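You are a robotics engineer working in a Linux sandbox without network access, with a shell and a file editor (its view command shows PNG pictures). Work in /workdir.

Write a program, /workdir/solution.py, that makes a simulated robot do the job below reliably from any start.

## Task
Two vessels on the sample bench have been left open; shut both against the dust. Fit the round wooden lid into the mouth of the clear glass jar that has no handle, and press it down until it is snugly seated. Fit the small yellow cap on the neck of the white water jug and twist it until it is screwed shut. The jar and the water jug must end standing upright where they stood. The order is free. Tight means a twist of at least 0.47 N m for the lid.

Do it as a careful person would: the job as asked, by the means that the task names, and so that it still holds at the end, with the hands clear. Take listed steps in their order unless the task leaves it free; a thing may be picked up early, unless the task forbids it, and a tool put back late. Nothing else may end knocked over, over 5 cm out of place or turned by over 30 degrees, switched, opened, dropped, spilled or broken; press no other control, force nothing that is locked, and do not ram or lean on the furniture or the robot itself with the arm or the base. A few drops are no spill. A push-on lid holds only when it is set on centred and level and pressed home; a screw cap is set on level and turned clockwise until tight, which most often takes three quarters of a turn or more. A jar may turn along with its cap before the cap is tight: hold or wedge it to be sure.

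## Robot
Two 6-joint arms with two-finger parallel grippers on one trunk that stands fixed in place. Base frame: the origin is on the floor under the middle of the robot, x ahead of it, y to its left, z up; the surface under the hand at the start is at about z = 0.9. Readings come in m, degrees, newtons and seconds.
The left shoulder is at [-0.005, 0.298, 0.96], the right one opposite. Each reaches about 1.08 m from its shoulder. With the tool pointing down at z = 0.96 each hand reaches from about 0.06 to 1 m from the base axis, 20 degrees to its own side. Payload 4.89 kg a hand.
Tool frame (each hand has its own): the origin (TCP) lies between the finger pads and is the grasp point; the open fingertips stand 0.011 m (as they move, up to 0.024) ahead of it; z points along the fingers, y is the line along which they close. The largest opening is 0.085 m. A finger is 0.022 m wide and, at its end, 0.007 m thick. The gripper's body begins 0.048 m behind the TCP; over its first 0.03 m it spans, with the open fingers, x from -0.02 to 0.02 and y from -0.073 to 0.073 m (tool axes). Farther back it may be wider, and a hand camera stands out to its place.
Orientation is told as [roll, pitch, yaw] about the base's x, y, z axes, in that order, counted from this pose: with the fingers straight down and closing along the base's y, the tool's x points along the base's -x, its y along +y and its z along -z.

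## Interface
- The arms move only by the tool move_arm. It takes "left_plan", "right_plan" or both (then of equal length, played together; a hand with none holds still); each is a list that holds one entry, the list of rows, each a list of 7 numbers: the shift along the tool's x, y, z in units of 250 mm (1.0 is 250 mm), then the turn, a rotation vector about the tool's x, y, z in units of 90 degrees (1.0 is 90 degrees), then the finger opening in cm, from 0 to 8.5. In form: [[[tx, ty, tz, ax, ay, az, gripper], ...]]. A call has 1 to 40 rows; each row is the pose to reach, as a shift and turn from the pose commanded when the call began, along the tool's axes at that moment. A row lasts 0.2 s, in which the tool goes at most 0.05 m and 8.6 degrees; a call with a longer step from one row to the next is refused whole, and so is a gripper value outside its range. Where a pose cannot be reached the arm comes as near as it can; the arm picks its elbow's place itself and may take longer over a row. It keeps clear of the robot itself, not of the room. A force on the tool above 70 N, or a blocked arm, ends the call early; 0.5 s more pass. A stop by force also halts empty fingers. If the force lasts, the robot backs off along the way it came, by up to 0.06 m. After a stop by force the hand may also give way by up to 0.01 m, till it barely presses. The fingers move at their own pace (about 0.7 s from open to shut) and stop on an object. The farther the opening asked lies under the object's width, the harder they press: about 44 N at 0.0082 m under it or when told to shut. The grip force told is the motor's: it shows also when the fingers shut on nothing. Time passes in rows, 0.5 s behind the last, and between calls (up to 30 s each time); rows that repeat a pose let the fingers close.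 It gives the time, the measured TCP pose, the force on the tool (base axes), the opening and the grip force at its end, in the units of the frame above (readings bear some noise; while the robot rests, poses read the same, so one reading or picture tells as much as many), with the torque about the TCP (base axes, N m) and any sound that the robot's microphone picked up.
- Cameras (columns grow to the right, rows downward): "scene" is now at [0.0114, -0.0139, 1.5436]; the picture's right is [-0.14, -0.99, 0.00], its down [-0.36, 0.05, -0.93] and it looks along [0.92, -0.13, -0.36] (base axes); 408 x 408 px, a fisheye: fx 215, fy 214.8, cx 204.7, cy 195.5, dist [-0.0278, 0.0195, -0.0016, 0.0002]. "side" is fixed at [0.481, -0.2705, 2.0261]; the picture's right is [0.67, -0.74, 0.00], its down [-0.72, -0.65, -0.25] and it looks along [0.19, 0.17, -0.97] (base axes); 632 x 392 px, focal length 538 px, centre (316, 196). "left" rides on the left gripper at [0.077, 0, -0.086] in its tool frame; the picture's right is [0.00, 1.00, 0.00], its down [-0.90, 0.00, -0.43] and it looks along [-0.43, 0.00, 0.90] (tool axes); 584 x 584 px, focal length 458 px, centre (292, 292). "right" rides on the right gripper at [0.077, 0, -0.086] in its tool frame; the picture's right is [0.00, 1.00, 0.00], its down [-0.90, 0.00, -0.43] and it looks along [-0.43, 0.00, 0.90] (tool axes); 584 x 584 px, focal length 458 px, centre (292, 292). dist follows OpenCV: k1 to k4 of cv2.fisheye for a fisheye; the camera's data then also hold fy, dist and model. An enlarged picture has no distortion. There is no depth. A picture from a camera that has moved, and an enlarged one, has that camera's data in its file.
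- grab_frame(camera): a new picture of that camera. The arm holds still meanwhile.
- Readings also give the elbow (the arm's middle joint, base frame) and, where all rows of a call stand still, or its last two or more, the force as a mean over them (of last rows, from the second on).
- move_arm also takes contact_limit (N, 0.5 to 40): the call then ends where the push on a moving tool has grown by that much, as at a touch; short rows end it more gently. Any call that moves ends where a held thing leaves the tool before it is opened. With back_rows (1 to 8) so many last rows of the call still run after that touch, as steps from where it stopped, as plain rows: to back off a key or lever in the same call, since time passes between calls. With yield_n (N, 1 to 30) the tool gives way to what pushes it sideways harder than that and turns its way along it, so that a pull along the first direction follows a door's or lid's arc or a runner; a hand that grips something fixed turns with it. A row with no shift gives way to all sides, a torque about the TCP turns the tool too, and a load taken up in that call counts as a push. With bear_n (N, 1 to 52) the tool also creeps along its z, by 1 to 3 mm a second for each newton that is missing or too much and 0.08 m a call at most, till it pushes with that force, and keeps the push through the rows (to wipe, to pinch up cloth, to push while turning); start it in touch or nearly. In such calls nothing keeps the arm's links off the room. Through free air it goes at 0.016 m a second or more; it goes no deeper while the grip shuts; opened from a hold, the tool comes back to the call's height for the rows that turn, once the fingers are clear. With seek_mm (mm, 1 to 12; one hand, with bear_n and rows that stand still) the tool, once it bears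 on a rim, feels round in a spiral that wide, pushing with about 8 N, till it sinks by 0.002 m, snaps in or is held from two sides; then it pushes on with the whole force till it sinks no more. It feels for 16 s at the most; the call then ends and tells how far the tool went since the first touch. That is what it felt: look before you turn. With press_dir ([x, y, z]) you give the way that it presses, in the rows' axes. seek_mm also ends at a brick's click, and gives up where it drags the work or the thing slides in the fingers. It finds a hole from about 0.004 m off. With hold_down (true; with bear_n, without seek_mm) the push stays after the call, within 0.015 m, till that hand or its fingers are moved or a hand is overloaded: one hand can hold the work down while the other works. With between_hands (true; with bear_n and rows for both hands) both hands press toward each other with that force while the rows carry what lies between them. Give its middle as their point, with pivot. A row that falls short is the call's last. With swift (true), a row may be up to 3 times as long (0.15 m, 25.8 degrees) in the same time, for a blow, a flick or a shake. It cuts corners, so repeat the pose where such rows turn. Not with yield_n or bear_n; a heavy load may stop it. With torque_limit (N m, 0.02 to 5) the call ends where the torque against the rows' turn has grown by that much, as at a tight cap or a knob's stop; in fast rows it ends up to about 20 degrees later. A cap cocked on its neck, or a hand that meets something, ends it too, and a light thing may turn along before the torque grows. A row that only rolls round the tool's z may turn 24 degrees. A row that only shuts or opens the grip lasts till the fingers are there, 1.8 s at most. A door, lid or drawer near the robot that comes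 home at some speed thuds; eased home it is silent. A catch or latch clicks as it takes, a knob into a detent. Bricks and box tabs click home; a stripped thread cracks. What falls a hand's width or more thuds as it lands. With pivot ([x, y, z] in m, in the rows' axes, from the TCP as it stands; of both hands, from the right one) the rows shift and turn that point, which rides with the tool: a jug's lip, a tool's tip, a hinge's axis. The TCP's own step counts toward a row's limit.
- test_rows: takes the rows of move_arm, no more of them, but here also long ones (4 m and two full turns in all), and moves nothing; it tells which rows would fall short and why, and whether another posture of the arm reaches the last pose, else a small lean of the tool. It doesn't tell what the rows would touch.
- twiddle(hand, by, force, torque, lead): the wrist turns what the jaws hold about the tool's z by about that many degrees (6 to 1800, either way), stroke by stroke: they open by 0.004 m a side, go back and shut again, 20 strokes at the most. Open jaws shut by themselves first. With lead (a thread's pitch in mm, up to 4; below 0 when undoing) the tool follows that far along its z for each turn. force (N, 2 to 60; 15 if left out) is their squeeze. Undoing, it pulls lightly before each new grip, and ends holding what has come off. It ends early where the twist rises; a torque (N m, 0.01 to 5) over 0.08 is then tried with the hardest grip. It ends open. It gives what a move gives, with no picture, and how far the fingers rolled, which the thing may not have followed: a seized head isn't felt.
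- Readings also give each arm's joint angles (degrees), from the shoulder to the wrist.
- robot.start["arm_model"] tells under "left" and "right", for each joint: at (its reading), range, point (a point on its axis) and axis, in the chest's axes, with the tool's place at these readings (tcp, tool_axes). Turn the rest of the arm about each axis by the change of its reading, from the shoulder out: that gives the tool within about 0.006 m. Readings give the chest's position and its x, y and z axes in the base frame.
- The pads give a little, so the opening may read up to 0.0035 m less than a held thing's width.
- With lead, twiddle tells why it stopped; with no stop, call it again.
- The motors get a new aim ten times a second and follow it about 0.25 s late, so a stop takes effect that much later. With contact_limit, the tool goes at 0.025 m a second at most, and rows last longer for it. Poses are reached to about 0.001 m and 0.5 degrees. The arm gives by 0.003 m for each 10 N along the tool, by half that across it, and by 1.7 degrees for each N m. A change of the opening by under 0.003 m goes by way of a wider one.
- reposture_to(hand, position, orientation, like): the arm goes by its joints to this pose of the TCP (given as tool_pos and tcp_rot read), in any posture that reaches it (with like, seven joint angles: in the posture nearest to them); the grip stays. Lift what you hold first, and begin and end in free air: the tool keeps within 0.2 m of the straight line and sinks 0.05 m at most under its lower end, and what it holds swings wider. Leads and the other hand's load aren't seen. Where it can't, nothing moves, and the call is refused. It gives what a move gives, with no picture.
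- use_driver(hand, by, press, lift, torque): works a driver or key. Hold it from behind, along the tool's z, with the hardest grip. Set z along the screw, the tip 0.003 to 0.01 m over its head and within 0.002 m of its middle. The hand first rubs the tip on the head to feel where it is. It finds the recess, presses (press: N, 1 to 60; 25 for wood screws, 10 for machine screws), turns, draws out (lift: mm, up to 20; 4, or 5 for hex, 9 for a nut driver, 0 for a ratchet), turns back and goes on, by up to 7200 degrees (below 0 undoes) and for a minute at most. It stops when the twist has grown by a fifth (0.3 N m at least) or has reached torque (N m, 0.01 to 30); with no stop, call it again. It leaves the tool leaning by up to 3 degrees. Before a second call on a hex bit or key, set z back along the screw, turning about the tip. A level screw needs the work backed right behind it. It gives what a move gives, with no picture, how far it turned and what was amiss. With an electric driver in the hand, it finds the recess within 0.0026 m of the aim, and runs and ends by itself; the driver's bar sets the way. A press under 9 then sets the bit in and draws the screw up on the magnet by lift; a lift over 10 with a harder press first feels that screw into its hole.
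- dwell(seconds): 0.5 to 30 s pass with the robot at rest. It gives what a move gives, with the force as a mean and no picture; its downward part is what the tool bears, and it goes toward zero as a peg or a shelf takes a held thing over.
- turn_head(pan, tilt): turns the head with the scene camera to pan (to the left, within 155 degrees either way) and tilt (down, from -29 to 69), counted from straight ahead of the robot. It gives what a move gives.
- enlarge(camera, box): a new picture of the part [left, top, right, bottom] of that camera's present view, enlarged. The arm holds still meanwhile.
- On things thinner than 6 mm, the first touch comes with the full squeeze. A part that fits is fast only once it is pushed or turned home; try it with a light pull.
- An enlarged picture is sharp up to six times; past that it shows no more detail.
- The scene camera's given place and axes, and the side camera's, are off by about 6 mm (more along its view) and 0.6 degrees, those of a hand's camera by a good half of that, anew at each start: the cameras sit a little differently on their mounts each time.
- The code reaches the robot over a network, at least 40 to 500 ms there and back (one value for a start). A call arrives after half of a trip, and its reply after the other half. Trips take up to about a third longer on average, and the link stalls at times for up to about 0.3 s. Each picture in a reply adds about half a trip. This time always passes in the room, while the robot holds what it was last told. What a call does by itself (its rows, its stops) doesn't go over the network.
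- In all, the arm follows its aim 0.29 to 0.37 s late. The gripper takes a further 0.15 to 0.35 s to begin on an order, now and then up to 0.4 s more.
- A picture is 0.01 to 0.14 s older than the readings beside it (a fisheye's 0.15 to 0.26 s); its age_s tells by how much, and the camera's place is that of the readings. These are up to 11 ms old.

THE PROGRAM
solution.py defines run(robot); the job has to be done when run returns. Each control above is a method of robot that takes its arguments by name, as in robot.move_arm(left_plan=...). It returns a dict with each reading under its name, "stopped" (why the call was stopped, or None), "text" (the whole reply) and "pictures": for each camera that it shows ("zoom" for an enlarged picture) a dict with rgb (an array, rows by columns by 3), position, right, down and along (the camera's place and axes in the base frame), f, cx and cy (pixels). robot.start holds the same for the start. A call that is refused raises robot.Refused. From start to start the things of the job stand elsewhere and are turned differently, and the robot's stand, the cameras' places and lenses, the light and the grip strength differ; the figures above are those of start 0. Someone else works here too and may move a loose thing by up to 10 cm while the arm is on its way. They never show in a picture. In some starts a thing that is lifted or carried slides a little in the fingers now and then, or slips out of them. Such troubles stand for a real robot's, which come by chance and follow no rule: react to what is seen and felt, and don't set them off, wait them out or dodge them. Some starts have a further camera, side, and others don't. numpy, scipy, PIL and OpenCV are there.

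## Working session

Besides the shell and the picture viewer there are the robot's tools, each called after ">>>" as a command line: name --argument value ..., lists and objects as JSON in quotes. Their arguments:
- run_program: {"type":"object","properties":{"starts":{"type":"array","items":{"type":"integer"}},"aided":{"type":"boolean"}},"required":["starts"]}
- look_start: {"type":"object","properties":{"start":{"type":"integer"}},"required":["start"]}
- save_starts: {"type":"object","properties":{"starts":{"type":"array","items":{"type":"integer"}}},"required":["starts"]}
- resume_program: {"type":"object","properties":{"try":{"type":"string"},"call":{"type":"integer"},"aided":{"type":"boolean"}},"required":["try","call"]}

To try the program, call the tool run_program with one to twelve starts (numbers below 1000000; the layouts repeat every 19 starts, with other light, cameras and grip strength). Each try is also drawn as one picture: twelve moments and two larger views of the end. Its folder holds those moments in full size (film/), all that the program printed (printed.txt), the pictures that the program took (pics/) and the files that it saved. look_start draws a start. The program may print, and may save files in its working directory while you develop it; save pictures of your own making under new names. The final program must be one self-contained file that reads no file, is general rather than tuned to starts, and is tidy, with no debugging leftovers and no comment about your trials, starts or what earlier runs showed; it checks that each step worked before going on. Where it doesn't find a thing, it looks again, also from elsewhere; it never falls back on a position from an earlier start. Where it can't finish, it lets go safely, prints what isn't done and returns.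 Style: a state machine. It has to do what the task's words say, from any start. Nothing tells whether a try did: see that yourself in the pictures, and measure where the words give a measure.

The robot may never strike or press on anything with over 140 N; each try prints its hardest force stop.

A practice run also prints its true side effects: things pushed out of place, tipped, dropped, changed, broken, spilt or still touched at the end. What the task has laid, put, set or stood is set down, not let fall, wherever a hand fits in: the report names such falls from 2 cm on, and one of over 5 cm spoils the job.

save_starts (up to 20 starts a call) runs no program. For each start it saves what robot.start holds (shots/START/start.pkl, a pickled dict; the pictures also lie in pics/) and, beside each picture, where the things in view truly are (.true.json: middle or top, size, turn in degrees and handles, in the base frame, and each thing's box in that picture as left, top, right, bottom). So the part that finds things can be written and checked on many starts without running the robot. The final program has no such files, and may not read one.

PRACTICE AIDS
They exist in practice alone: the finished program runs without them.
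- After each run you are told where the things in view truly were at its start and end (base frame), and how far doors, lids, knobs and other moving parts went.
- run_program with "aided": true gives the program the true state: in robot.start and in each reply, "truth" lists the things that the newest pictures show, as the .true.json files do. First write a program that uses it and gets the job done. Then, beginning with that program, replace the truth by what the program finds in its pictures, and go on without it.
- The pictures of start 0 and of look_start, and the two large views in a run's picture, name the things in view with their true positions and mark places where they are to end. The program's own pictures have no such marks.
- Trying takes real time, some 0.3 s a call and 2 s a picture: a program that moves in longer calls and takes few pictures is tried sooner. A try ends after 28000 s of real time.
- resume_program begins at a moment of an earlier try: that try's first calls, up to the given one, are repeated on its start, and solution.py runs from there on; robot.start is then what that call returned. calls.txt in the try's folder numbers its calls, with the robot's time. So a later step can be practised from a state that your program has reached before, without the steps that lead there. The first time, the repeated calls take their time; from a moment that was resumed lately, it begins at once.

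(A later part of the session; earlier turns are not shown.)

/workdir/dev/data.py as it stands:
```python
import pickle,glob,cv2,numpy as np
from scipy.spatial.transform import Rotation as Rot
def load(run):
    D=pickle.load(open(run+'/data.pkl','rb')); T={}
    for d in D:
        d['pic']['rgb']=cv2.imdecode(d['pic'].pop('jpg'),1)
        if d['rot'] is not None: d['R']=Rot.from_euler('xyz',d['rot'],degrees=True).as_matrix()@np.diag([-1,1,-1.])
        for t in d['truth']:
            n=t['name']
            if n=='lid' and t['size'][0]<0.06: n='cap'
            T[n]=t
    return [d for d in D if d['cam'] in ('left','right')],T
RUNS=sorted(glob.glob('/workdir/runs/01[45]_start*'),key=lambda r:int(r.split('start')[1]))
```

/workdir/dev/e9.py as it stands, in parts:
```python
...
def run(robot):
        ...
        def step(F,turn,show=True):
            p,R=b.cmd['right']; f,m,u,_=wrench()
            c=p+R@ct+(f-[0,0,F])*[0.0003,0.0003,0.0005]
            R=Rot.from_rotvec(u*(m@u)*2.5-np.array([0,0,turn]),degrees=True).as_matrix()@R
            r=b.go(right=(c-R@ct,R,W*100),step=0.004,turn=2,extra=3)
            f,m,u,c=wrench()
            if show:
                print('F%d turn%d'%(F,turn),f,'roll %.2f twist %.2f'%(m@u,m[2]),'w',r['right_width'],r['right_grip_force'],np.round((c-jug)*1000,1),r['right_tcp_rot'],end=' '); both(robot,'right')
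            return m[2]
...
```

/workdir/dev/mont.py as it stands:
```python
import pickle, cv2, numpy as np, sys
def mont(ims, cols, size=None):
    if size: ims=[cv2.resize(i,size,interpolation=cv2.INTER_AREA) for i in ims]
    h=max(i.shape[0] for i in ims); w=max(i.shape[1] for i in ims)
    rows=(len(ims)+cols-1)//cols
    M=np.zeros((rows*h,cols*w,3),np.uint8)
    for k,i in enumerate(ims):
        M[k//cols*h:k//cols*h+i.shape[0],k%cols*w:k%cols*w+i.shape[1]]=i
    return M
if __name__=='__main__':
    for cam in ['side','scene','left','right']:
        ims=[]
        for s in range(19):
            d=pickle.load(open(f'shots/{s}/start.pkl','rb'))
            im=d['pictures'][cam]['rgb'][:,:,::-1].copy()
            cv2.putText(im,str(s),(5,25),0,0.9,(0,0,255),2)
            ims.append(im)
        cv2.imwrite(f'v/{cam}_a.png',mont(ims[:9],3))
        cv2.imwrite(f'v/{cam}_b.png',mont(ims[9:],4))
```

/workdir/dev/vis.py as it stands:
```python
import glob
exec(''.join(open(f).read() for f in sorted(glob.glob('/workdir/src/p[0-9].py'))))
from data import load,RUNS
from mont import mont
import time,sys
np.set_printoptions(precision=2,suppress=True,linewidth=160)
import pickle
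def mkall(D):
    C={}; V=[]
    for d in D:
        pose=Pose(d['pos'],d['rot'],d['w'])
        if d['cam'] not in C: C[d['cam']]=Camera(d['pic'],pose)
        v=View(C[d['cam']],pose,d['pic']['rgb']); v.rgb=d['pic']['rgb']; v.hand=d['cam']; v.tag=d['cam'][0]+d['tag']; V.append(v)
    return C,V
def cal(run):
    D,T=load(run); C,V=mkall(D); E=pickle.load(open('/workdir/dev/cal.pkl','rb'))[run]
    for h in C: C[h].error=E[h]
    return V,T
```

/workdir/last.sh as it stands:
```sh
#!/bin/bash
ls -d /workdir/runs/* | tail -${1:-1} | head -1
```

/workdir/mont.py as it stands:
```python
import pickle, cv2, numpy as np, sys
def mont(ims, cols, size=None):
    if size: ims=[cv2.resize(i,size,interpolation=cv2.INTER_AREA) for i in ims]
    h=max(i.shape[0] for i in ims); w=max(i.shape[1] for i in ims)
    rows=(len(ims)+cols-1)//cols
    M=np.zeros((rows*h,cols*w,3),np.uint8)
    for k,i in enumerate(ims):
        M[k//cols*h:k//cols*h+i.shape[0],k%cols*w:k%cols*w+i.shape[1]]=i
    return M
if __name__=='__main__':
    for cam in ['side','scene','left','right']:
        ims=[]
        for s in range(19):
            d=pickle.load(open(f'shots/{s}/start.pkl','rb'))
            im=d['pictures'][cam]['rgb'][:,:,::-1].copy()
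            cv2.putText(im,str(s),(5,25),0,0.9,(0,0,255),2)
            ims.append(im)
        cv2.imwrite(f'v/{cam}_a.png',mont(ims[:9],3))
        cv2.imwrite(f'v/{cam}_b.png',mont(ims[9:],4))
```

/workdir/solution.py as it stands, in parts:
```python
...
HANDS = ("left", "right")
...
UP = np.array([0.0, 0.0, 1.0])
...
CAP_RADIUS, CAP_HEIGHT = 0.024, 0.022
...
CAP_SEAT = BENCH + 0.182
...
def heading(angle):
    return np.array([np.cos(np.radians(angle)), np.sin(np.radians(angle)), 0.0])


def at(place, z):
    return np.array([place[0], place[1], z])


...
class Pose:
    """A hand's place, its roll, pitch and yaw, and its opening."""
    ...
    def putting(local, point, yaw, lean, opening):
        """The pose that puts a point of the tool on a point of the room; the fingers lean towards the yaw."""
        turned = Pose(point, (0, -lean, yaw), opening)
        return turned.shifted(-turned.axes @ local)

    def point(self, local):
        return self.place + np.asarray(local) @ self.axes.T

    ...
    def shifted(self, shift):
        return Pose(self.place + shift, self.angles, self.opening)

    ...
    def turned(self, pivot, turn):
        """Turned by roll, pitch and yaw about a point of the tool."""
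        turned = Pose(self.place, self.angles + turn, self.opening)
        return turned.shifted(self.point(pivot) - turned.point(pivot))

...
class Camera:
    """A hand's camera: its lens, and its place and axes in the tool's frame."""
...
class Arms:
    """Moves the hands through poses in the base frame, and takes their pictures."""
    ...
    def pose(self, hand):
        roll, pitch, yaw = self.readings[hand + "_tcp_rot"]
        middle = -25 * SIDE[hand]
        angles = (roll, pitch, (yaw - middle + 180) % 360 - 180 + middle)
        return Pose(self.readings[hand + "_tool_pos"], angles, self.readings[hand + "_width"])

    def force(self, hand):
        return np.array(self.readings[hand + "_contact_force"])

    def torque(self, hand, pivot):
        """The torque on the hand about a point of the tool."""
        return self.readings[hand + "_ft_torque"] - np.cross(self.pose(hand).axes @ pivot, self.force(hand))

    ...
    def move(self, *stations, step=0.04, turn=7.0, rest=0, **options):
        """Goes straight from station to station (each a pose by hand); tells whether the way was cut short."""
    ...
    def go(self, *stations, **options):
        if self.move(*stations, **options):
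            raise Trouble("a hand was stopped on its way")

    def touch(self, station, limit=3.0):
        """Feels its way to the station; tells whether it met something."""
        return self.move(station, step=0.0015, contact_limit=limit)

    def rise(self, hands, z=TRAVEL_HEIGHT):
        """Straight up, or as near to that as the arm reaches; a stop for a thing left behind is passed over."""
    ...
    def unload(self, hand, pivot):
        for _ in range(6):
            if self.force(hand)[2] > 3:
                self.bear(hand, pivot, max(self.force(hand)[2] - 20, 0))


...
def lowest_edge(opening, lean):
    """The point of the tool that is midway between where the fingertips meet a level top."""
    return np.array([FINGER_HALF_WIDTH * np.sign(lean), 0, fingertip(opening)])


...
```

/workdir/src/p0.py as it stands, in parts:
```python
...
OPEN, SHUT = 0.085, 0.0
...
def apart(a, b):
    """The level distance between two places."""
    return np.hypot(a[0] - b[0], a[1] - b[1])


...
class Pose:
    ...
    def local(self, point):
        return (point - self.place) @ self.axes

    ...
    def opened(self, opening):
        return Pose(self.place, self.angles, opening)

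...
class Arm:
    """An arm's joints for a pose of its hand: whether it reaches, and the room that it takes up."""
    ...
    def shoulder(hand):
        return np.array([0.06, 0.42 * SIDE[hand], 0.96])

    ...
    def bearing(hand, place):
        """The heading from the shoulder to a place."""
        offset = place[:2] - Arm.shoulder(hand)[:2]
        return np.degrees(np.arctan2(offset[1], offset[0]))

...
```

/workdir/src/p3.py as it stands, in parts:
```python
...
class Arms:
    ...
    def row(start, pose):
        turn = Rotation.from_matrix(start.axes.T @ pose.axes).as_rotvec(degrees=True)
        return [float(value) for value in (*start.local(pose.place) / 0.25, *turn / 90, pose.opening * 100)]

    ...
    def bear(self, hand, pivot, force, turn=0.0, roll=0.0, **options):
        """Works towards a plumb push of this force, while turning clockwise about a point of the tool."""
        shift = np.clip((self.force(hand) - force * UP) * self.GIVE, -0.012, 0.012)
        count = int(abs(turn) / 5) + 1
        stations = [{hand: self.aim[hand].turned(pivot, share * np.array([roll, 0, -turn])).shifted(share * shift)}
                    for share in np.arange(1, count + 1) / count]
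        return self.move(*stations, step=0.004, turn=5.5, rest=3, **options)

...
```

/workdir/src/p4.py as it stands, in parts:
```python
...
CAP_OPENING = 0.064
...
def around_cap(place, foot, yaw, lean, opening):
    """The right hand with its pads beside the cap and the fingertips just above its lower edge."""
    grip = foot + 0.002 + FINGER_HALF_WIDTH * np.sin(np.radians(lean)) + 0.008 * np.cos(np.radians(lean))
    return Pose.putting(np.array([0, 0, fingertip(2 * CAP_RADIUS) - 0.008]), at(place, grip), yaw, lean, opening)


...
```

```bash
cd /workdir && cat > dev/xbase.py <<'EOF'

np.set_printoptions(precision=3,suppress=True,linewidth=200)
def xarms(robot):
    a=Arms.__new__(Arms); a.robot=robot; a.readings=robot.start
    a.aim={h:a.pose(h) for h in HANDS}
    a.cameras={h:Camera(robot.grab_frame(camera=h)['pictures'][h],a.pose(h)) for h in HANDS}
    return a
def truth(robot,cam='right'):
    o={}
    for t in robot.grab_frame(camera=cam)['truth']:
        n={'sample jar':'jar','deionised water jug':'jug'}.get(t['name'],t['name'])
        if n=='lid' and t['size'][0]<0.06: n='cap'
        o[n]=t
    return o
def ts(T,*names): return ' '.join('%s %s y%s t%s'%(n,T[n]['centre'],T[n]['yaw'],T[n]['tilt']) for n in names if n in T)
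EOF
cat > dev/x1.py <<'EOF'
def run(robot):
    a=xarms(robot); top=CAP_SEAT+CAP_HEIGHT; LOG=open('log.txt','w')
    def trial(lean,W,F,servo,direction,limit,n,off=(0,0),y0=30):
        c=np.array(truth(robot)['cap']['centre'][:2])+off
        tips=lowest_edge(W,lean)
        on=lambda h:{'right':Pose.putting(tips,at(c,top+h),y0,lean,W)}
        a.rise(['right'],top+0.05); a.go(on(0.03),rest=2); a.go(on(0.006),step=0.01); a.touch(on(-0.012))
        def step(F,turn):
            f=a.force('right'); sh=np.clip((f-F*UP)*a.GIVE*[servo,servo,1],-0.012,0.012)
            p=a.aim['right'].turned(tips,np.array([0,0,-turn])).shifted(sh)
            st=a.move({'right':p},step=0.004,turn=2,rest=3)
            f=a.force('right'); m=a.torque('right',tips); q=a.pose('right'); h=heading(q.angles[2]); l=heading(q.angles[2]+90); d=q.point(tips)-at(c,top)
            print('F',np.array([f@h,f@l,f[2]]).round(1),'M',np.array([m@h,m@l,m[2]]).round(2),'w',q.opening,a.readings['right_grip_force'],'d',(np.array([d@h,d@l,d[2]])*1000).round(1),q.angles,a.readings['stopped'] or '',[l for l in a.readings['text'].split('\n') if 'heard' in l] or '',file=LOG,flush=True)
            return m[2],q.opening,m@h
        print('=====',lean,W,F,servo,direction,file=LOG)
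        for f in (20,40,55,F): step(f,0)
        tw=[]; ws=[]; rs=[]
        for k in range(n):
            t,w,r=step(F,3*direction); tw.append(t); ws.append(w); rs.append(r)
            if t*direction>limit or w>0.044 or (max(np.array(tw)*direction)>0.3 and t*direction<max(np.array(tw)*direction)-0.12 and direction>0): break
        a.unload('right',tips); a.rise(['right'],top+0.05)
        print(lean,W,F,servo,direction,'tw',np.round(tw,2),'w %.4f'%max(ws),'roll %.2f'%rs[-1],ts(truth(robot),'jug','cap'))
    for lean,W,F,servo in ((0,0.030,62,0.3),(0,0.034,62,0.3),(10,0.032,62,0.3),(20,0.032,62,0.3),(20,0.032,62,0)):
        trial(lean,W,F,servo,1,0.72,16)
        trial(0,0.031,62,0.3,-1,0.9,8,y0=10)
EOF
cat > xb.sh <<'EOF'
#!/bin/bash
cd /workdir; cat src/p[0-9].py dev/xbase.py dev/$1.py > solution.py; python3 -m py_compile solution.py
EOF
chmod +x xb.sh; ./xb.sh x1
```

```text
(no output)
```

>>> resume_program --try "017_start2" --call 179 --aided true

```text
start 2: the program crashed; ended at 374 s after 4 calls; force stops 0; side effects: none; picture: runs/018_start2/film.png
truly, at the start (base frame, m): sample jar middle [0.533, 0.007, 0.982], turned 80.0 degrees; deionised water jug middle [0.821, -0.095, 0.999], turned -164.0 degrees; measuring jug middle [0.58, -0.308, 0.972], turned -70.0 degrees; lid middle [0.58, 0.21, 0.913], turned 90.0 degrees; lid middle [0.54, -0.15, 0.911], turned 90.0 degrees
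truly, at the end (base frame, m): sample jar middle [0.533, 0.007, 0.982], turned 80.0 degrees; deionised water jug middle [0.823, -0.095, 0.999], turned -165.0 degrees; lid middle [0.823, -0.095, 1.093], turned 85.0 degrees; ink pad middle [0.76, 0.052, 0.908], turned -90.0 degrees; lid middle [0.533, 0.007, 1.068], turned 94.0 degrees; spray bottle middle [0.98, 0.15, 1.035], turned -90.0 degrees; sponge middle [0.54, 0.35, 0.916]; measuring jug middle [0.58, -0.308, 0.972], turned -70.0 degrees; rubber stamp middle [0.78, 0.192, 0.939], turned -90.0 degrees; analyser plug middle [1.039, -0.39, 1.06], turned 90.0 degrees; analyser cord middle [0.917, -0.438, 0.944]
truly, parts that move: sample scale tare button slides from 0 (shut) to 2 (open) mm: -0 at the start, -0 to -0 on the way, -0 at the end; left sample bench drawer slides from 0 (shut) to 415 (open) mm: 0 at the start, 0 to 0 on the way, 0 at the end; right sample bench drawer slides from 0 (shut) to 415 (open) mm: 0 at the start, 0 to 0 on the way, 0 at the end
Traceback (most recent call last):
  File "solution.py", line 1106, in run
    trial(lean,W,F,servo,1,0.72,16)
    ~~~~~^^^^^^^^^^^^^^^^^^^^^^^^^^
  File "solution.py", line 1089, in trial
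    a.rise(['right'],top+0.05); a.go(on(0.03),rest=2); a.go(on(0.006),step=0.01); a.touch(on(-0.012))
                                ~~~~^^^^^^^^^^^^^^^^^
  File "solution.py", line 565, in go
    raise Trouble("a hand was stopped on its way")
<run_path>.Trouble: a hand was stopped on its way
```

```bash
cd /workdir && cat > dev/c8.py <<'EOF'
from vis import *
for run in RUNS:
    D,T=load(run); c=np.array(T['deionised water jug']['centre'][:2]); top=CAP_SEAT+CAP_HEIGHT
    out=[]
    for hand in HANDS:
        b=Arm.bearing(hand,c); row=[]
        for lean in (0,5,10,15,20,25,30,35):
            ok=[y for y in range(-90,91,5) if Arm(hand,Pose.putting(lowest_edge(0.032,lean),at(c,top+0.012),b+y,lean,0.032)).reaches]
            row.append('%4d..%-3d'%(ok[0],ok[-1]) if ok else '    --   ')
        out.append(''.join(row))
    print(run[-2:],c,T['deionised water jug']['yaw'],'%.2f %.2f'%(apart(c,Arm.shoulder('right')),apart(c,Arm.shoulder('left'))),out[1],'| jar',T['sample jar']['centre'][:2])
EOF
cd dev && python3 c8.py
```

```text
38 [ 0.85 -0.36] -86.0 0.80 1.11  -90..90  -90..90  -90..90  -90..90  -90..90  -90..90  -90..90  -90..90  | jar [0.599, 0.01]
39 [ 0.82 -0.09] 74.0 0.83 0.92     --       --    -40..35  -60..60  -70..65  -75..70  -80..75  -80..75  | jar [0.444, 0.032]
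40 [ 0.82 -0.1 ] -164.0 0.83 0.92     --       --    -55..50  -70..65  -75..70  -80..75  -80..75  -80..80  | jar [0.533, 0.007]
41 [ 0.52 -0.1 ] -17.0 0.56 0.69  -90..90  -90..90  -90..90  -90..90  -90..90  -90..90  -90..90  -90..90  | jar [0.51, 0.047]
42 [ 0.7 -0.1] 76.0 0.72 0.83  -90..90  -90..90  -90..90  -90..90  -90..90  -90..90  -90..90  -90..90  | jar [0.634, 0.173]
43 [ 0.79 -0.26] -44.0 0.74 0.99  -90..90  -90..90  -90..90  -90..90  -90..90  -90..90  -90..90  -90..90  | jar [0.519, 0.08]
44 [ 0.76 -0.23] -95.0 0.73 0.96  -90..90  -90..90  -90..90  -90..90  -90..90  -90..90  -90..90  -90..90  | jar [0.508, 0.065]
45 [ 0.59 -0.23] 81.0 0.56 0.84  -90..90  -90..90  -90..90  -90..90  -90..90  -90..90  -90..90  -90..90  | jar [0.447, -0.01]
46 [ 0.89 -0.1 ] -3.0 0.89 0.98     --       --       --       --    -25..25  -45..45  -55..55  -60..60  | jar [0.555, 0.002]
47 [ 0.66 -0.2 ] 67.0 0.63 0.86  -90..90  -90..90  -90..90  -90..90  -90..90  -90..90  -90..90  -90..90  | jar [0.426, 0.002]
48 [ 0.7  -0.16] -40.0 0.70 0.86  -90..90  -90..90  -90..90  -90..90  -90..90  -90..90  -90..90  -90..90  | jar [0.434, 0.115]
49 [ 0.86 -0.24] 159.0 0.82 1.04     --       --    -65..65  -75..70  -80..75  -80..80  -85..80  -85..80  | jar [0.481, 0.103]
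50 [ 0.67 -0.23] -39.0 0.64 0.89  -90..90  -90..90  -90..90  -90..90  -90..90  -90..90  -90..90  -90..90  | jar [0.482, -0.007]
51 [ 0.47 -0.26] 149.0 0.44 0.79  -90..90  -90..90  -90..90  -90..90  -90..90  -90..90  -90..90  -90..90  | jar [0.543, 0.073]
52 [ 0.9  -0.27] 42.0 0.85 1.09     --       --       --    -45..45  -60..55  -65..65  -70..70  -75..70  | jar [0.438, -0.007]
53 [ 0.82 -0.3 ] -91.0 0.77 1.05  -90..90  -90..90  -90..90  -90..90  -90..90  -90..90  -90..90  -90..90  | jar [0.479, -0.012]
54 [ 0.83 -0.25] -127.0 0.79 1.02  -90..90  -90..90  -90..90  -90..90  -90..90  -90..90  -90..90  -90..90  | jar [0.548, 0.027]
55 [ 0.78 -0.18] -100.0 0.76 0.93  -90..90  -90..90  -90..90  -90..90  -90..90  -90..90  -90..90  -90..90  | jar [0.494, 0.049]
56 [ 0.77 -0.3 ] -115.0 0.72 1.01  -90..90  -90..90  -90..90  -90..90  -90..90  -90..90  -90..90  -90..90  | jar [0.425, 0.024]
```

```bash
cd /workdir && python3 - <<'EOF'
s=open('dev/x1.py').read()
s=s.replace("a.rise(['right'],top+0.05); a.go(on(0.03),rest=2); a.go(on(0.006),step=0.01)","a.go(on(0.016),rest=2); a.go(on(0.006),step=0.01)")
s=s.replace("a.unload('right',tips); a.rise(['right'],top+0.05)","a.unload('right',tips); a.rise(['right'],top+0.04)")
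s=s[:s.index("    for lean,W,F,servo in")]+'''    trial(14,0.030,62,0.3,1,0.15,20,y0=55); trial(14,0.030,62,0.3,1,0.15,20,y0=55)
    for lean,W,F,servo in ((12,0.030,62,0.3),(12,0.034,62,0.3),(22,0.032,62,0.3),(22,0.032,62,0)):
        trial(lean,W,F,servo,1,0.72,16,y0=45)
        trial(12,0.031,62,0.3,-1,0.9,8,y0=10)
'''
open('dev/x1.py','w').write(s)
EOF
./xb.sh x1
```

```text
(no output)
```

>>> resume_program --try "017_start2" --call 179 --aided true

```text
start 2: the program ran to its end; ended at 811 s after 271 calls; force stops 0; side effects: none; picture: runs/019_start2/film.png
truly, at the start (base frame, m): sample jar middle [0.533, 0.007, 0.982], turned 80.0 degrees; deionised water jug middle [0.821, -0.095, 0.999], turned -164.0 degrees; measuring jug middle [0.58, -0.308, 0.972], turned -70.0 degrees; lid middle [0.58, 0.21, 0.913], turned 90.0 degrees; lid middle [0.54, -0.15, 0.911], turned 90.0 degrees
truly, at the end (base frame, m): sample jar middle [0.533, 0.007, 0.982], turned 80.0 degrees; deionised water jug middle [0.821, -0.097, 0.999], turned -168.0 degrees; lid middle [0.821, -0.097, 1.091], turned -161.0 degrees; ink pad middle [0.76, 0.052, 0.908], turned -90.0 degrees; spray bottle middle [0.98, 0.15, 1.035], turned -90.0 degrees; lid middle [0.533, 0.007, 1.068], turned 94.0 degrees; rubber stamp middle [0.78, 0.192, 0.939], turned -90.0 degrees; measuring jug middle [0.58, -0.308, 0.972], turned -70.0 degrees; sponge middle [0.54, 0.35, 0.916]; analyser plug middle [1.039, -0.39, 1.06], turned 90.0 degrees; analyser cord middle [0.917, -0.438, 0.944]
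14 0.03 62 0.3 1 tw [ 0.06  0.05  0.07  0.04  0.06 -0.02  0.1   0.05  0.01  0.08  0.05  0.07  0.05  0.04  0.08  0.05  0.02  0.07 -0.07  0.01] w 0.0360 roll -0.21 jug [0.823, -0.095, 0.999] y-165.0 t0 cap [0.823, -0.095, 1.093] y25.0 t0
14 0.03 62 0.3 1 tw [ 0.1  -0.    0.02  0.05  0.05  0.05  0.03  0.06  0.05  0.04  0.06  0.07  0.05  0.05  0.07  0.05  0.05  0.05  0.04  0.04] w 0.0371 roll -0.17 jug [0.823, -0.095, 0.999] y-165.0 t0 cap [0.823, -0.095, 1.092] y-35.0 t0
12 0.03 62 0.3 1 tw [0.05 0.03 0.03 0.05 0.07 0.07 0.06 0.05 0.07 0.08 0.01 0.05 0.02 0.07 0.07 0.02] w 0.0370 roll -0.17 jug [0.823, -0.095, 0.999] y-165.0 t0 cap [0.823, -0.095, 1.091] y-82.0 t0
12 0.031 62 0.3 -1 tw [-0.12 -0.15 -0.13 -0.07 -0.14 -0.13 -0.15 -0.15] w 0.0381 roll -0.14 jug [0.823, -0.095, 0.999] y-165.0 t0 cap [0.823, -0.095, 1.092] y-59.0 t0
12 0.034 62 0.3 1 tw [ 0.06  0.06  0.06  0.04  0.03  0.07  0.06  0.01  0.03 -0.    0.03  0.    0.04  0.03  0.06  0.05] w 0.0416 roll -0.06 jug [0.822, -0.095, 0.999] y-165.0 t0 cap [0.822, -0.095, 1.091] y-106.0 t0
12 0.031 62 0.3 -1 tw [-0.12 -0.13 -0.1  -0.15 -0.16 -0.14 -0.12 -0.1 ] w 0.0378 roll -0.12 jug [0.822, -0.095, 0.999] y-164.0 t0 cap [0.822, -0.095, 1.091] y-82.0 t0
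22 0.032 62 0.3 1 tw [0.06 0.03 0.04 0.07 0.1  0.03 0.07 0.01 0.03 0.03 0.04 0.08 0.04 0.06 0.07 0.05] w 0.0385 roll -0.32 jug [0.822, -0.095, 0.999] y-165.0 t0 cap [0.822, -0.095, 1.091] y-130.0 t0
12 0.031 62 0.3 -1 tw [-0.03] w 0.0854 roll 0.04 jug [0.822, -0.095, 0.999] y-165.0 t0 cap [0.822, -0.095, 1.091] y-127.0 t0
22 0.032 62 0 1 tw [0.03 0.06 0.06 0.08 0.15 0.24 0.35 0.42 0.49 0.52 0.58 0.65 0.55 0.3 ] w 0.0396 roll -0.34 jug [0.821, -0.097, 0.999] y-168.0 t0 cap [0.821, -0.097, 1.091] y-161.0 t0
12 0.031 62 0.3 -1 tw [0.01] w 0.0878 roll -0.10 jug [0.821, -0.097, 0.999] y-168.0 t0 cap [0.821, -0.097, 1.091] y-161.0 t0
```

```bash
cd /workdir && awk '/=====/{n++} n>=7' runs/019_start2/log.txt | cut -c1-170; awk '/=====/{n++} n==1' runs/019_start2/log.txt | cut -c1-170 | head -12
```

```text
===== 22 0.032 62 0.3 1
F [ 2.3  0.2 15.1] M [-0.02  0.03  0.03] w 0.0324 1.9 d [ 0.1 -0.1 -3.1] [ -0.3 -22.6  45.1]  
F [-0.1  0.5 33.6] M [-0.03  0.01 -0.07] w 0.0339 5.8 d [ 0.2  0.3 -3.6] [ -0.6 -23.2  45.2]  
F [ 1.7  0.4 50.2] M [-0.09  0.03 -0.08] w 0.036 10.1 d [ 0.3  0.8 -4. ] [ -1.1 -23.8  45.3]  
F [ 4.   1.9 60.6] M [-0.18  0.06 -0.14] w 0.0374 12.9 d [ 0.4  1.  -4.3] [ -1.4 -24.2  45.4]  
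F [ 0.8  2.6 59.3] M [-0.24  0.07  0.06] w 0.0373 13.8 d [ 0.4  1.2 -4.4] [ -1.6 -23.8  42.8]  
F [ 4.1  1.3 61.3] M [-0.37  0.06  0.03] w 0.0373 13.7 d [ 0.7  1.8 -4.5] [ -2.  -24.3  39.9]  
F [ 4.3  0.2 61.4] M [-0.4   0.09  0.04] w 0.0379 13.5 d [ 0.7  1.8 -4.5] [ -1.9 -24.4  36.9]  
F [ 0.7  0.7 62. ] M [-0.47  0.05  0.07] w 0.0379 14.3 d [ 0.8  2.  -4.6] [ -1.9 -24.4  34. ]  
F [ 0.6  0.7 61.8] M [-0.39  0.02  0.1 ] w 0.0375 14.0 d [ 0.8  1.8 -4.6] [ -1.9 -24.4  31. ]  
F [ 0.5 -0.1 62. ] M [-0.45  0.06  0.03] w 0.0379 14.7 d [ 0.8  2.  -4.7] [ -2.1 -24.3  28.1]  
F [ 0.6 -0.6 61.6] M [-0.47  0.06  0.07] w 0.0379 15.0 d [ 0.5  1.8 -4.8] [ -2.  -24.3  25. ]  
F [ 0.4 -0.5 61.4] M [-0.46  0.07  0.01] w 0.0378 13.3 d [ 0.5  1.6 -4.7] [ -1.7 -24.4  21.6]  
F [-0.3  0.5 60.4] M [-0.49  0.05  0.03] w 0.0378 13.5 d [ 0.5  1.7 -4.8] [ -1.7 -24.6  18.7]  
F [ 3.6 -0.4 63.1] M [-0.53  0.05  0.03] w 0.0378 13.5 d [ 0.6  1.4 -4.7] [ -1.2 -24.8  15.5]  
F [ 0.9 -1.7 62.4] M [-0.5   0.05  0.04] w 0.0378 13.5 d [ 0.6  1.4 -4.7] [ -1.2 -24.6  12.4]  
F [ 3.8 -1.8 63.2] M [-0.46  0.07  0.08] w 0.0378 12.6 d [ 0.5  1.3 -4.7] [ -1.1 -24.9   9.8]  
F [ 1.6 -0.5 61.3] M [-0.5   0.05  0.04] w 0.0378 13.4 d [ 0.6  1.1 -4.7] [ -0.9 -24.4   6.6]  
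F [ 0.8 -1.1 62.5] M [-0.47  0.03  0.06] w 0.0378 14.1 d [ 0.5  0.7 -4.6] [ -0.6 -24.5   3.3]  
F [ 0.5 -1.4 61.3] M [-0.34  0.01  0.07] w 0.0385 14.0 d [ 0.5  0.6 -4.6] [ -0.6 -24.7   0.2]  
F [ 2.3 -1.9 62. ] M [-0.32  0.11  0.05] w 0.0385 14.7 d [ 0.5  0.4 -4.7] [ -0.3 -24.8  -2.7]  
===== 12 0.031 62 0.3 -1
F [ 0.5 -2.2 15.3] M [-0.15  0.04 -0.05] w 0.0325 2.3 d [-0.2 -0.5 -4. ] [ -0.3 -12.1   9.9]  
F [ 5.3 -2.7 33. ] M [-0.11  0.03  0.03] w 0.0345 7.4 d [-0.3 -1.2 -4.7] [ -0.3 -12.9  10. ]  
F [ 3.7 -1.9 48.2] M [-0.14  0.01  0.03] w 0.0378 14.1 d [-0. -1. -6.] [ -0.2 -13.3  10. ]  
F [ 3.7 -2.6 61.1] M [-0.04  0.14  0.02] w 0.0404 20.4 d [ 0.1 -0.9 -6.5] [ -0.3 -13.6  10. ]  
F [ 6.6  0.2 16.1] M [ 0.04  0.28 -0.03] w 0.0854 7.1 d [  2.7  -0.8 -31.7] [  0.3 -12.1  13. ]  
===== 22 0.032 62 0 1
F [ 1.3 -0.4 14.9] M [ 0.05  0.02 -0.03] w 0.032 1.2 d [ 0.1  0.3 -3.3] [ -0.2 -22.6  44.9]  
F [ 3.9  0.4 33.2] M [ 0.01  0.05 -0.06] w 0.0336 5.1 d [ 0.1  0.5 -3.7] [ -0.6 -23.4  45. ]  
F [ 3.7  2.1 51.6] M [-0.02  0.   -0.1 ] w 0.0357 9.7 d [ 0.2  0.9 -4.2] [ -1.1 -23.7  45.6]  
F [ 2.6  1.5 58.2] M [-0.05  0.05 -0.13] w 0.0368 12.7 d [ 0.3  1.2 -4.6] [ -1.4 -24.   45.7]  
F [ 6.3  3.1 60.6] M [-0.21  0.08  0.03] w 0.0372 12.7 d [ 0.3  1.3 -4.7] [ -1.4 -24.2  42.9]  
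F [ 6.8  2.6 61. ] M [-0.28  0.11  0.06] w 0.0372 13.3 d [ 0.3  1.5 -4.8] [ -1.5 -24.6  40.2]  
F [ 4.8  1.6 61.2] M [-0.26  0.06  0.06] w 0.0372 13.4 d [ 0.2  1.6 -4.8] [ -1.5 -24.6  37.1]  
F [ 5.9  2.4 61. ] M [-0.3   0.08  0.08] w 0.0372 13.4 d [ 0.2  1.4 -4.9] [ -1.4 -24.3  33.8]  
F [ 6.   3.2 63.1] M [-0.29  0.08  0.15] w 0.0375 14.0 d [ 0.3  1.4 -4.9] [ -1.4 -24.5  31.1]  
F [ 5.9  3.2 61.9] M [-0.31  0.04  0.24] w 0.0374 14.1 d [ 0.3  1.4 -4.9] [ -1.4 -24.5  28.2]  
F [ 4.6  0.6 61.9] M [-0.29  0.03  0.35] w 0.0374 13.5 d [ 0.3  1.4 -5. ] [ -1.4 -24.7  25.3]  
F [ 5.2  2.4 61.4] M [-0.44  0.05  0.42] w 0.0374 13.5 d [ 0.3  1.3 -5. ] [ -1.1 -24.7  22.3]  
F [ 4.5  2.  61.8] M [-0.4   0.06  0.49] w 0.0374 13.6 d [ 0.4  1.1 -4.9] [ -0.9 -24.8  19.3]  
F [ 4.7  1.9 61.6] M [-0.35  0.04  0.52] w 0.0375 13.6 d [ 0.5  0.9 -5. ] [ -0.8 -24.5  16.7]  
F [ 7.5  2.2 61.3] M [-0.35  0.04  0.58] w 0.0375 13.7 d [ 0.5  0.6 -5. ] [ -0.9 -24.8  13.7]  
F [ 7.   2.  63.2] M [-0.36  0.04  0.65] w 0.0379 14.4 d [ 1.  -0.1 -5.4] [ -0.5 -24.9  10.5]  
F [ 6.4 -0.  62.9] M [-0.38  0.09  0.55] w 0.0379 14.1 d [ 1.5 -0.6 -5.2] [ -0.6 -25.    7.3]  
F [ 8.7 -2.6 59.5] M [-0.34 -0.    0.3 ] w 0.0396 15.2 d [ 1.3 -2.1 -5.7] [ -0.6 -24.7   3.7]  
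===== 12 0.031 62 0.3 -1
F [ 0.7  1.3 18.6] M [-0.21 -0.02  0.01] w 0.0239 6.7 d [-0.5  0.8 -2.8] [  0.  -12.6  10. ]  
F [ 1.8 -0.6 30.8] M [0.08 0.02 0.02] w 0.0349 6.9 d [ 0.1  0.2 -5.2] [  0.3 -13.    9.9]  
F [ 4.7  0.1 50.8] M [0.05 0.05 0.03] w 0.0378 15.3 d [ 0.   0.4 -5.9] [  0.2 -13.6   9.9]  
F [ 2.1 -1.  59.3] M [-0.02  0.04 -0.01] w 0.0403 20.7 d [ 0.2  0.5 -6.9] [  0.3 -13.7   9.9]  
F [ 5.4  1.8 15.5] M [-0.1   0.24  0.01] w 0.0878 3.7 d [  1.9   0.2 -34.6] [  0.  -12.2  13. ]  
===== 14 0.03 62 0.3 1
F [ 3.3 -0.7 15.9] M [ 0.04 -0.03 -0.03] w 0.0308 1.7 d [ 0.2  0.1 -1.2] [ -0.3 -14.6  55.4]  
F [ 3.2  1.5 35. ] M [-0.02  0.03 -0.06] w 0.0327 6.2 d [ 0.2  0.7 -1.7] [ -0.8 -14.9  55.4]  
F [ 3.9  1.  52.3] M [-0.13 -0.01 -0.06] w 0.034 11.3 d [ 0.3  1.3 -2.2] [ -1.3 -15.3  55.5]  
F [ 2.6  2.6 58. ] M [-0.17  0.05 -0.08] w 0.0346 12.5 d [ 0.3  1.4 -2.4] [ -1.4 -15.3  55.5]  
F [ 2.3  3.4 61.6] M [-0.27  0.01  0.06] w 0.0358 14.6 d [ 0.3  1.7 -2.6] [ -1.9 -15.2  52.8]  
F [ 2.8  1.8 62. ] M [-0.36  0.03  0.05] w 0.0358 13.4 d [ 0.2  1.7 -2.6] [ -1.6 -15.2  49.8]  
F [ 1.2  1.  60.3] M [-0.37  0.03  0.07] w 0.0351 13.6 d [ 0.3  1.7 -2.6] [ -1.5 -15.3  46.5]  
F [ 1.9  2.  61.5] M [-0.41  0.03  0.04] w 0.0356 14.1 d [ 0.1  1.4 -2.3] [ -1.6 -15.4  43.4]  
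F [ 2.1  0.2 61.6] M [-0.42  0.05  0.06] w 0.0356 14.5 d [ 0.2  1.5 -2.4] [ -1.6 -15.4  40.6]  
F [ 1.   1.  62.7] M [-0.34  0.04 -0.02] w 0.0356 13.9 d [ 0.2  1.4 -2.4] [ -1.7 -15.6  37.7]  
F [ 1.6  0.1 61.5] M [-0.44  0.04  0.1 ] w 0.0356 14.1 d [ 0.4  1.5 -2.6] [ -1.6 -15.4  34.6]  
```

```bash
cd /workdir && grep -n "grab_frame" runs/019_start2/calls.txt | sed -n 1,40p | tr '\n' ';'; cat > dev/x2.py <<'EOF'
def run(robot):
    a=xarms(robot); LOG=open('log.txt','w'); top=CAP_SEAT+CAP_HEIGHT
    def rel():
        T=truth(robot); return T, (T['jug']['yaw']-T['cap']['yaw']+180)%360-180
    def trial(lean,F,turn,rate,limit,y0=50):
        T,r0=rel(); c=np.array(T['cap']['centre'][:2])
        P=lambda h,w:{'right':around_cap(c,1.08+h,y0,lean,w)}
        a.go(P(0.035,CAP_OPENING),rest=1); a.go(P(0.0,CAP_OPENING),step=0.008,rest=1); a.go({'right':a.aim['right'].opened(SHUT)},rest=3)
        piv=a.pose('right').local(at(c,1.091))*[1,0,1]
        def show(tag):
            f=a.force('right'); m=a.torque('right',piv); q=a.pose('right'); h=heading(q.angles[2]); l=heading(q.angles[2]+90); d=q.point(piv)-at(c,1.091)
            print(tag,'F',np.array([f@h,f@l,f[2]]).round(1),'M',np.array([m@h,m@l,m[2]]).round(2),'w',q.opening,a.readings['right_grip_force'],'d',(np.array([d@h,d@l,d[2]])*1000).round(1),q.angles,(a.readings['stopped'] or '')[:90],[l for l in a.readings['text'].split('\n') if 'heard' in l] or '',file=LOG,flush=True)
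            return m[2]
        print('=====',lean,F,turn,rate,file=LOG)
        for k in range(3): a.bear('right',piv,F); show('load')
        tw=[]
        chunk=turn if rate>3.1 else 3*np.sign(turn)
        for k in range(int(round(turn/chunk))):
            n=int(np.ceil(abs(chunk)/min(rate,5)))
            sh=(a.force('right')[2]-F)*0.0005*UP
            st=[{'right':a.aim['right'].turned(piv,np.array([0,0,-chunk*s])).shifted(sh*s)} for s in np.arange(1,n+1)/n]
            stop=a.move(*st,rest=2,torque_limit=limit); tw.append(show('turn'))
            if stop: break
        why=(a.readings['stopped'] or '')[:70]
        a.unload('right',piv); a.go({'right':a.aim['right'].opened(CAP_OPENING)},rest=2); a.rise(['right'],top+0.045)
        T1,r1=rel()
        print(lean,F,turn,rate,'tw',np.round(tw,2),why,'rel',r0,'->',r1,'jug',T['jug']['yaw'],'->',T1['jug']['yaw'],T1['jug']['centre'])
        return r1
    a.rise(['right'],top+0.045)
    for F,rate in ((16,3),(16,5),(20,5),(12,5),(20,3)):
        T,r=rel()
        if r>-22: trial(20,18,-30,5,2,y0=10)
        T,r=rel()
        trial(20,F,3*round((6-r)/3),rate,0.62)
EOF
./xb.sh x2; awk '{print}' runs/019_start2/calls.txt | sed -n '395,400p'
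```

```text
2:2 1.9 s grab_frame;3:3 2.1 s grab_frame;5:5 5.4 s grab_frame;6:6 5.6 s grab_frame;8:8 10.9 s grab_frame;9:9 11.1 s grab_frame;12:12 27.9 s grab_frame;14:14 30.6 s grab_frame;17:17 38.2 s grab_frame;18:18 38.4 s grab_frame;20:20 45.5 s grab_frame;21:21 45.7 s grab_frame;25:25 54.2 s grab_frame;26:26 54.4 s grab_frame;28:28 57.8 s grab_frame;29:29 58.0 s grab_frame;31:31 63.3 s grab_frame;32:32 63.5 s grab_frame;35:35 76.5 s grab_frame;37:37 79.2 s grab_frame;40:40 86.5 s grab_frame;41:41 86.7 s grab_frame;43:43 93.9 s grab_frame;44:44 94.1 s grab_frame;48:48 102.6 s grab_frame;49:49 102.8 s grab_frame;51:51 106.1 s grab_frame;52:52 106.3 s grab_frame;54:54 111.6 s grab_frame;55:55 111.8 s grab_frame;58:58 123.8 s grab_frame;60:60 126.5 s grab_frame;63:63 133.9 s grab_frame;64:64 134.1 s grab_frame;66:66 141.2 s grab_frame;67:67 141.4 s grab_frame;71:71 149.8 s grab_frame;72:72 150.0 s grab_frame;74:74 153.6 s grab_frame;75:75 153.8 s grab_frame;395 721.9 s move_arm
396 723.8 s move_arm
397 725.5 s move_arm
398 727.2 s move_arm
399 729.4 s move_arm
400 731.1 s move_arm
```

```bash
cd /workdir && grep "grab_frame" runs/019_start2/calls.txt | awk '$1>179' | tr '\n' ';'
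```

```text
180 370.4 s grab_frame;181 370.6 s grab_frame;182 370.7 s grab_frame;217 431.7 s grab_frame;218 431.9 s grab_frame;250 487.1 s grab_frame;251 487.2 s grab_frame;281 537.1 s grab_frame;282 537.3 s grab_frame;303 572.1 s grab_frame;304 572.3 s grab_frame;332 620.7 s grab_frame;333 620.9 s grab_frame;355 656.7 s grab_frame;356 656.9 s grab_frame;386 706.7 s grab_frame;387 706.9 s grab_frame;404 735.8 s grab_frame;405 736.0 s grab_frame;433 783.5 s grab_frame;434 783.7 s grab_frame;450 811.3 s grab_frame;
```

>>> resume_program --try "019_start2" --call 385 --aided true

```text
start 2: the program ran to its end; ended at 894 s after 144 calls; force stops 0; side effects: none; picture: runs/020_start2/film.png
truly, at the start (base frame, m): sample jar middle [0.533, 0.007, 0.982], turned 80.0 degrees; deionised water jug middle [0.821, -0.095, 0.999], turned -164.0 degrees; measuring jug middle [0.58, -0.308, 0.972], turned -70.0 degrees; lid middle [0.58, 0.21, 0.913], turned 90.0 degrees; lid middle [0.54, -0.15, 0.911], turned 90.0 degrees
truly, at the end (base frame, m): sample jar middle [0.533, 0.007, 0.982], turned 80.0 degrees; deionised water jug middle [0.824, -0.091, 0.999], turned -179.0 degrees; lid middle [0.824, -0.091, 1.091], turned -164.0 degrees; ink pad middle [0.76, 0.052, 0.908], turned -90.0 degrees; lid middle [0.533, 0.007, 1.068], turned 94.0 degrees; spray bottle middle [0.98, 0.15, 1.035], turned -90.0 degrees; rubber stamp middle [0.78, 0.192, 0.939], turned -90.0 degrees; measuring jug middle [0.58, -0.308, 0.972], turned -70.0 degrees; sponge middle [0.54, 0.35, 0.916]; analyser plug middle [1.039, -0.39, 1.06], turned 90.0 degrees; analyser cord middle [0.917, -0.438, 0.944]
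truly, parts that move: spray bottle trigger turns from 0 (shut) to 20 (open) degrees: -0 at the start, -0 to -0 on the way, -0 at the end
20 16 42 3 tw [0.06 0.06 0.05 0.09 0.19 0.2  0.19 0.19 0.3  0.22 0.24 0.25 0.33 0.28]  rel -35.0 -> -17.0 jug -165.0 -> 172.0 [0.822, -0.095, 0.999]
20 18 -30 5 tw [-0.04]  rel -17.0 -> -34.0 jug 172.0 -> -175.0 [0.822, -0.095, 0.999]
20 16 39 5 tw [0.3]  rel -34.0 -> -16.0 jug -175.0 -> 165.0 [0.822, -0.094, 0.999]
20 18 -30 5 tw [-0.05]  rel -16.0 -> -28.0 jug 165.0 -> -177.0 [0.822, -0.094, 0.999]
20 20 33 5 tw [0.36]  rel -28.0 -> -15.0 jug -177.0 -> 163.0 [0.822, -0.093, 0.999]
20 18 -30 5 tw [-0.27]  rel -15.0 -> -14.0 jug 163.0 -> -167.0 [0.823, -0.093, 0.999]
20 12 21 5 tw [0.21]  rel -14.0 -> -15.0 jug -167.0 -> 171.0 [0.824, -0.092, 0.999]
20 18 -30 5 tw [-0.3]  rel -15.0 -> -15.0 jug 171.0 -> -159.0 [0.824, -0.091, 0.999]
20 20 21 3 tw [0.3  0.38 0.35 0.29 0.37 0.35 0.34]  rel -15.0 -> -15.0 jug -159.0 -> -179.0 [0.824, -0.091, 0.999]
```

```bash
cd /workdir; cut -c1-200 $(./last.sh)/log.txt | head -90
```

```text
===== 20 16 42 3
load F [ 0.5 -0.9 14.5] M [0.17 0.12 0.01] w 0.0471 26.6 d [ 0.  -0.2 -0.1] [ -0.2 -20.4  50. ]  
load F [ 2.1 -1.7 14.7] M [ 0.24  0.06 -0.01] w 0.0471 26.5 d [ 0.1 -0.1 -0.1] [ -0.2 -20.5  50. ]  
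load F [-0.8  0.9 16. ] M [ 0.06  0.04 -0.02] w 0.0471 26.4 d [ 0.2 -0.2 -0.2] [ -0.2 -20.5  50.1]  
turn F [-1.7  2.3 16. ] M [0.03 0.04 0.06] w 0.0471 26.8 d [ 0.2 -0.2 -0.2] [  0.1 -20.6  47.1]  
turn F [ 0.1 -1.1 15.5] M [ 0.05 -0.01  0.06] w 0.0471 26.9 d [ 0.3 -0.1 -0.2] [  0.  -20.8  44.3]  
turn F [-2.9  1.3 15.1] M [0.   0.08 0.05] w 0.0471 27.2 d [ 0.3 -0.2 -0.2] [  0.  -20.7  41.2]  
turn F [-1.9 -0.6 14.8] M [0.07 0.04 0.09] w 0.0471 26.5 d [ 0.4 -0.2 -0.3] [  0.1 -20.7  38.6]  
turn F [-2.4  0.9 16.9] M [ 0.18 -0.07  0.19] w 0.0471 26.7 d [ 0.5 -0.1 -0.4] [  0.  -20.7  35.8]  
turn F [-0.5  1.5 15.4] M [ 0.11 -0.1   0.2 ] w 0.0471 27.0 d [ 0.9  0.2 -0.5] [  0.  -20.6  32.4]  
turn F [ 0.6  0.5 16.3] M [ 0.19 -0.    0.19] w 0.0471 26.8 d [ 0.7 -0.3 -0.6] [ -0.1 -20.8  29.7]  
turn F [ 1.6  0.2 15.7] M [-0.12  0.02  0.19] w 0.0471 27.0 d [ 0.8 -0.4 -0.6] [  0.  -20.7  26.6]  
turn F [-1.  -0.2 16.1] M [0.02 0.1  0.3 ] w 0.0471 27.2 d [ 0.4 -0.7 -0.6] [  0.1 -20.8  23.6]  
turn F [-1.4 -0.4 15.8] M [0.04 0.08 0.22] w 0.0471 26.8 d [ 0.7  0.1 -0.5] [  0.2 -20.8  20.7]  
turn F [ 1.9 -1.2 15.2] M [-0.03  0.09  0.24] w 0.0471 26.4 d [ 0.9 -0.7 -0.5] [  0.2 -20.8  17.6]  
turn F [ 0.5 -0.3 16.6] M [0.01 0.13 0.25] w 0.0471 26.9 d [ 0.8 -0.9 -0.5] [  0.2 -20.8  14.5]  
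turn F [ 1.3  1.3 14. ] M [-0.08 -0.05  0.33] w 0.0471 27.3 d [ 1.2  0.  -0.5] [  0.2 -20.7  11.9]  
turn F [ 0.  -1.2 16.2] M [-0.07 -0.09  0.28] w 0.0471 27.0 d [ 0.8 -0.  -0.5] [  0.2 -20.8   8.5]  
===== 20 18 -30 5
load F [ 2.  -0.1 15.3] M [ 0.1   0.16 -0.07] w 0.0474 26.8 d [0.  0.2 0. ] [ -0.3 -20.5  10.2]  
load F [-1.8 -0.5 16.5] M [ 0.02  0.1  -0.07] w 0.0474 26.9 d [0.1 0.1 0. ] [ -0.4 -20.7  10.2]  
load F [ 1.2  0.6 17.8] M [-0.01  0.13 -0.15] w 0.0474 26.7 d [0.1 0.1 0.1] [ -0.3 -20.8  10.1]  
turn F [-2.1  0.7 18.6] M [ 0.13  0.08 -0.04] w 0.0474 26.7 d [-0.3  0.3  0.1] [ -0.5 -20.7  40.2]  
===== 20 16 39 5
load F [ 1.6 -0.8 14.7] M [ 0.1   0.11 -0.05] w 0.0476 26.7 d [-0.   0.3 -0.1] [ -0.1 -20.5  50.2]  
load F [ 0.5 -1.4 14.4] M [ 0.11  0.08 -0.  ] w 0.0476 26.7 d [-0.1  0.2  0. ] [ -0.2 -20.6  50.1]  
load F [-2.5  1.  17.4] M [ 0.15  0.04 -0.04] w 0.0476 26.9 d [-0.1  0.3  0. ] [  0.  -20.6  50.1]  
turn F [ 0.   0.2 13.7] M [-0.01  0.07  0.3 ] w 0.0476 26.5 d [ 0.2  0.7 -0.3] [  0.2 -20.8  11.4]  
===== 20 18 -30 5
load F [ 2.7 -0.3 13. ] M [ 0.09  0.14 -0.07] w 0.0475 27.3 d [-0.1  0.  -0.1] [  0.3 -20.3   9.5]  
load F [-1.4 -1.3 17.8] M [0.11 0.05 0.01] w 0.0475 27.3 d [-0.1 -0.1 -0.1] [  0.4 -20.4   9.6]  
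load F [-2.4 -1.5 18.5] M [0.06 0.09 0.08] w 0.0475 26.1 d [-0.2 -0.1 -0. ] [  0.3 -20.5   9.7]  
turn F [ 0.3  2.5 17.4] M [ 0.09  0.13 -0.05] w 0.0475 27.0 d [-0.5 -0.5 -0. ] [  0.1 -20.8  39.7]  
===== 20 20 33 5
load F [ 1.  -1.2 17.5] M [0.09 0.13 0.02] w 0.0472 26.6 d [-0.1 -0.3 -0.1] [ -0.4 -20.3  50.2]  
load F [-2.5  1.1 18.3] M [0.15 0.11 0.04] w 0.0472 26.7 d [-0.1 -0.2 -0.1] [ -0.1 -20.3  50.2]  
load F [ 0.1 -3.2 20.1] M [0.16 0.12 0.02] w 0.0472 26.9 d [-0.2 -0.2 -0. ] [ -0.3 -20.4  50.2]  
turn F [ 0.5  1.5 18.8] M [-0.05  0.02  0.36] w 0.0472 26.6 d [-0.4  0.3 -0.3] [ -0.2 -20.6  18. ]  
===== 20 18 -30 5
load F [-1.6  0.8 14.5] M [ 0.01  0.12 -0.05] w 0.0477 26.8 d [-0.1 -0.1 -0.1] [  0.  -20.5  10.1]  
load F [ 1.8 -0.7 17.8] M [-0.01  0.12 -0.04] w 0.0477 27.1 d [-0.1 -0.1 -0. ] [ -0.1 -20.8  10.1]  
load F [-1.4  1.2 17.4] M [-0.07  0.04 -0.02] w 0.0477 27.2 d [-0.1 -0.2 -0. ] [ -0.1 -20.8  10.1]  
turn F [ 2.1  0.7 17.3] M [ 0.02  0.11 -0.27] w 0.0477 26.9 d [ 0.6 -0.5 -0.1] [ -0.2 -21.   39.7]  
===== 20 12 21 5
load F [ 3.1  0.3 10.8] M [0.21 0.16 0.04] w 0.0473 26.2 d [-0.1 -0.   0. ] [  0.1 -20.4  50. ]  
load F [ 2.  -1.8  9.4] M [0.31 0.06 0.08] w 0.0473 26.4 d [-0.1  0.   0. ] [  0.3 -20.4  50. ]  
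load F [-1.1  0.2 12.2] M [0.34 0.13 0.06] w 0.0473 26.9 d [-0.2 -0.  -0.1] [  0.3 -20.4  50. ]  
turn F [ 1.5  1.6 10.6] M [ 0.2  -0.08  0.21] w 0.0473 26.1 d [ 1.4  0.2 -0.1] [  0.2 -20.5  29.1]  
===== 20 18 -30 5
load F [-2.3 -0.  15. ] M [-0.06  0.17 -0.06] w 0.0471 27.3 d [-0.  -0.1  0. ] [ -0.1 -20.2   9.8]  
load F [ 1.6  0.8 15.7] M [-0.1   0.18 -0.09] w 0.0471 26.5 d [-0.2 -0.1  0.1] [ -0.2 -20.4   9.7]  
load F [-1.7 -2.3 16.9] M [-0.01  0.1  -0.04] w 0.0471 26.3 d [-0.2 -0.   0.2] [ -0.2 -20.5   9.8]  
turn F [-2.3  0.7 18.8] M [ 0.3   0.02 -0.3 ] w 0.0471 26.3 d [0.4 0.8 0.1] [ -0.2 -20.8  39.2]  
===== 20 20 21 3
load F [ 2.3 -1.3 17.5] M [ 0.24  0.07 -0.02] w 0.0475 26.5 d [-0.   0.  -0.1] [ -0.1 -20.6  50. ]  
load F [-2.9  0.3 18.7] M [0.03 0.01 0.02] w 0.0475 26.9 d [ 0.1  0.  -0.1] [ -0.2 -20.6  50.1]  
load F [ 2.3 -0.9 19.5] M [0.03 0.02 0.03] w 0.0475 27.0 d [-0.1  0.  -0.1] [ -0.4 -20.7  50.2]  
turn F [ 0.7  0.2 19.5] M [-0.14  0.    0.3 ] w 0.0475 27.0 d [-0.3 -0.2 -0.1] [ -0.5 -20.8  47.8]  
turn F [ 0.2 -0.4 20.1] M [-0.19  0.02  0.38] w 0.0475 26.8 d [-0.2  0.1 -0.1] [ -0.8 -20.7  44.8]  
turn F [ 0.2  0.2 20.2] M [-0.22  0.08  0.35] w 0.0475 27.6 d [-0.4  0.2 -0.1] [ -0.6 -20.9  41.9]  
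turn F [-0.3  0.1 19.4] M [-0.15  0.02  0.29] w 0.0475 26.5 d [-0.7 -0.  -0.4] [ -0.9 -20.8  38.9]  
turn F [ 0.8 -0.3 18.9] M [-0.16 -0.01  0.37] w 0.0475 26.6 d [-0.1 -0.1 -0.5] [ -0.7 -21.   36. ]  
turn F [ 1.5 -0.8 21.4] M [-0.16  0.05  0.35] w 0.0475 26.4 d [-0.5 -0.2 -0.6] [ -0.9 -21.   33.1]  
turn F [ 0.7 -0.2 19.2] M [-0.04 -0.07  0.34] w 0.0475 26.6 d [-0.8 -0.5 -0.8] [ -0.2 -20.9  29.6]  
```

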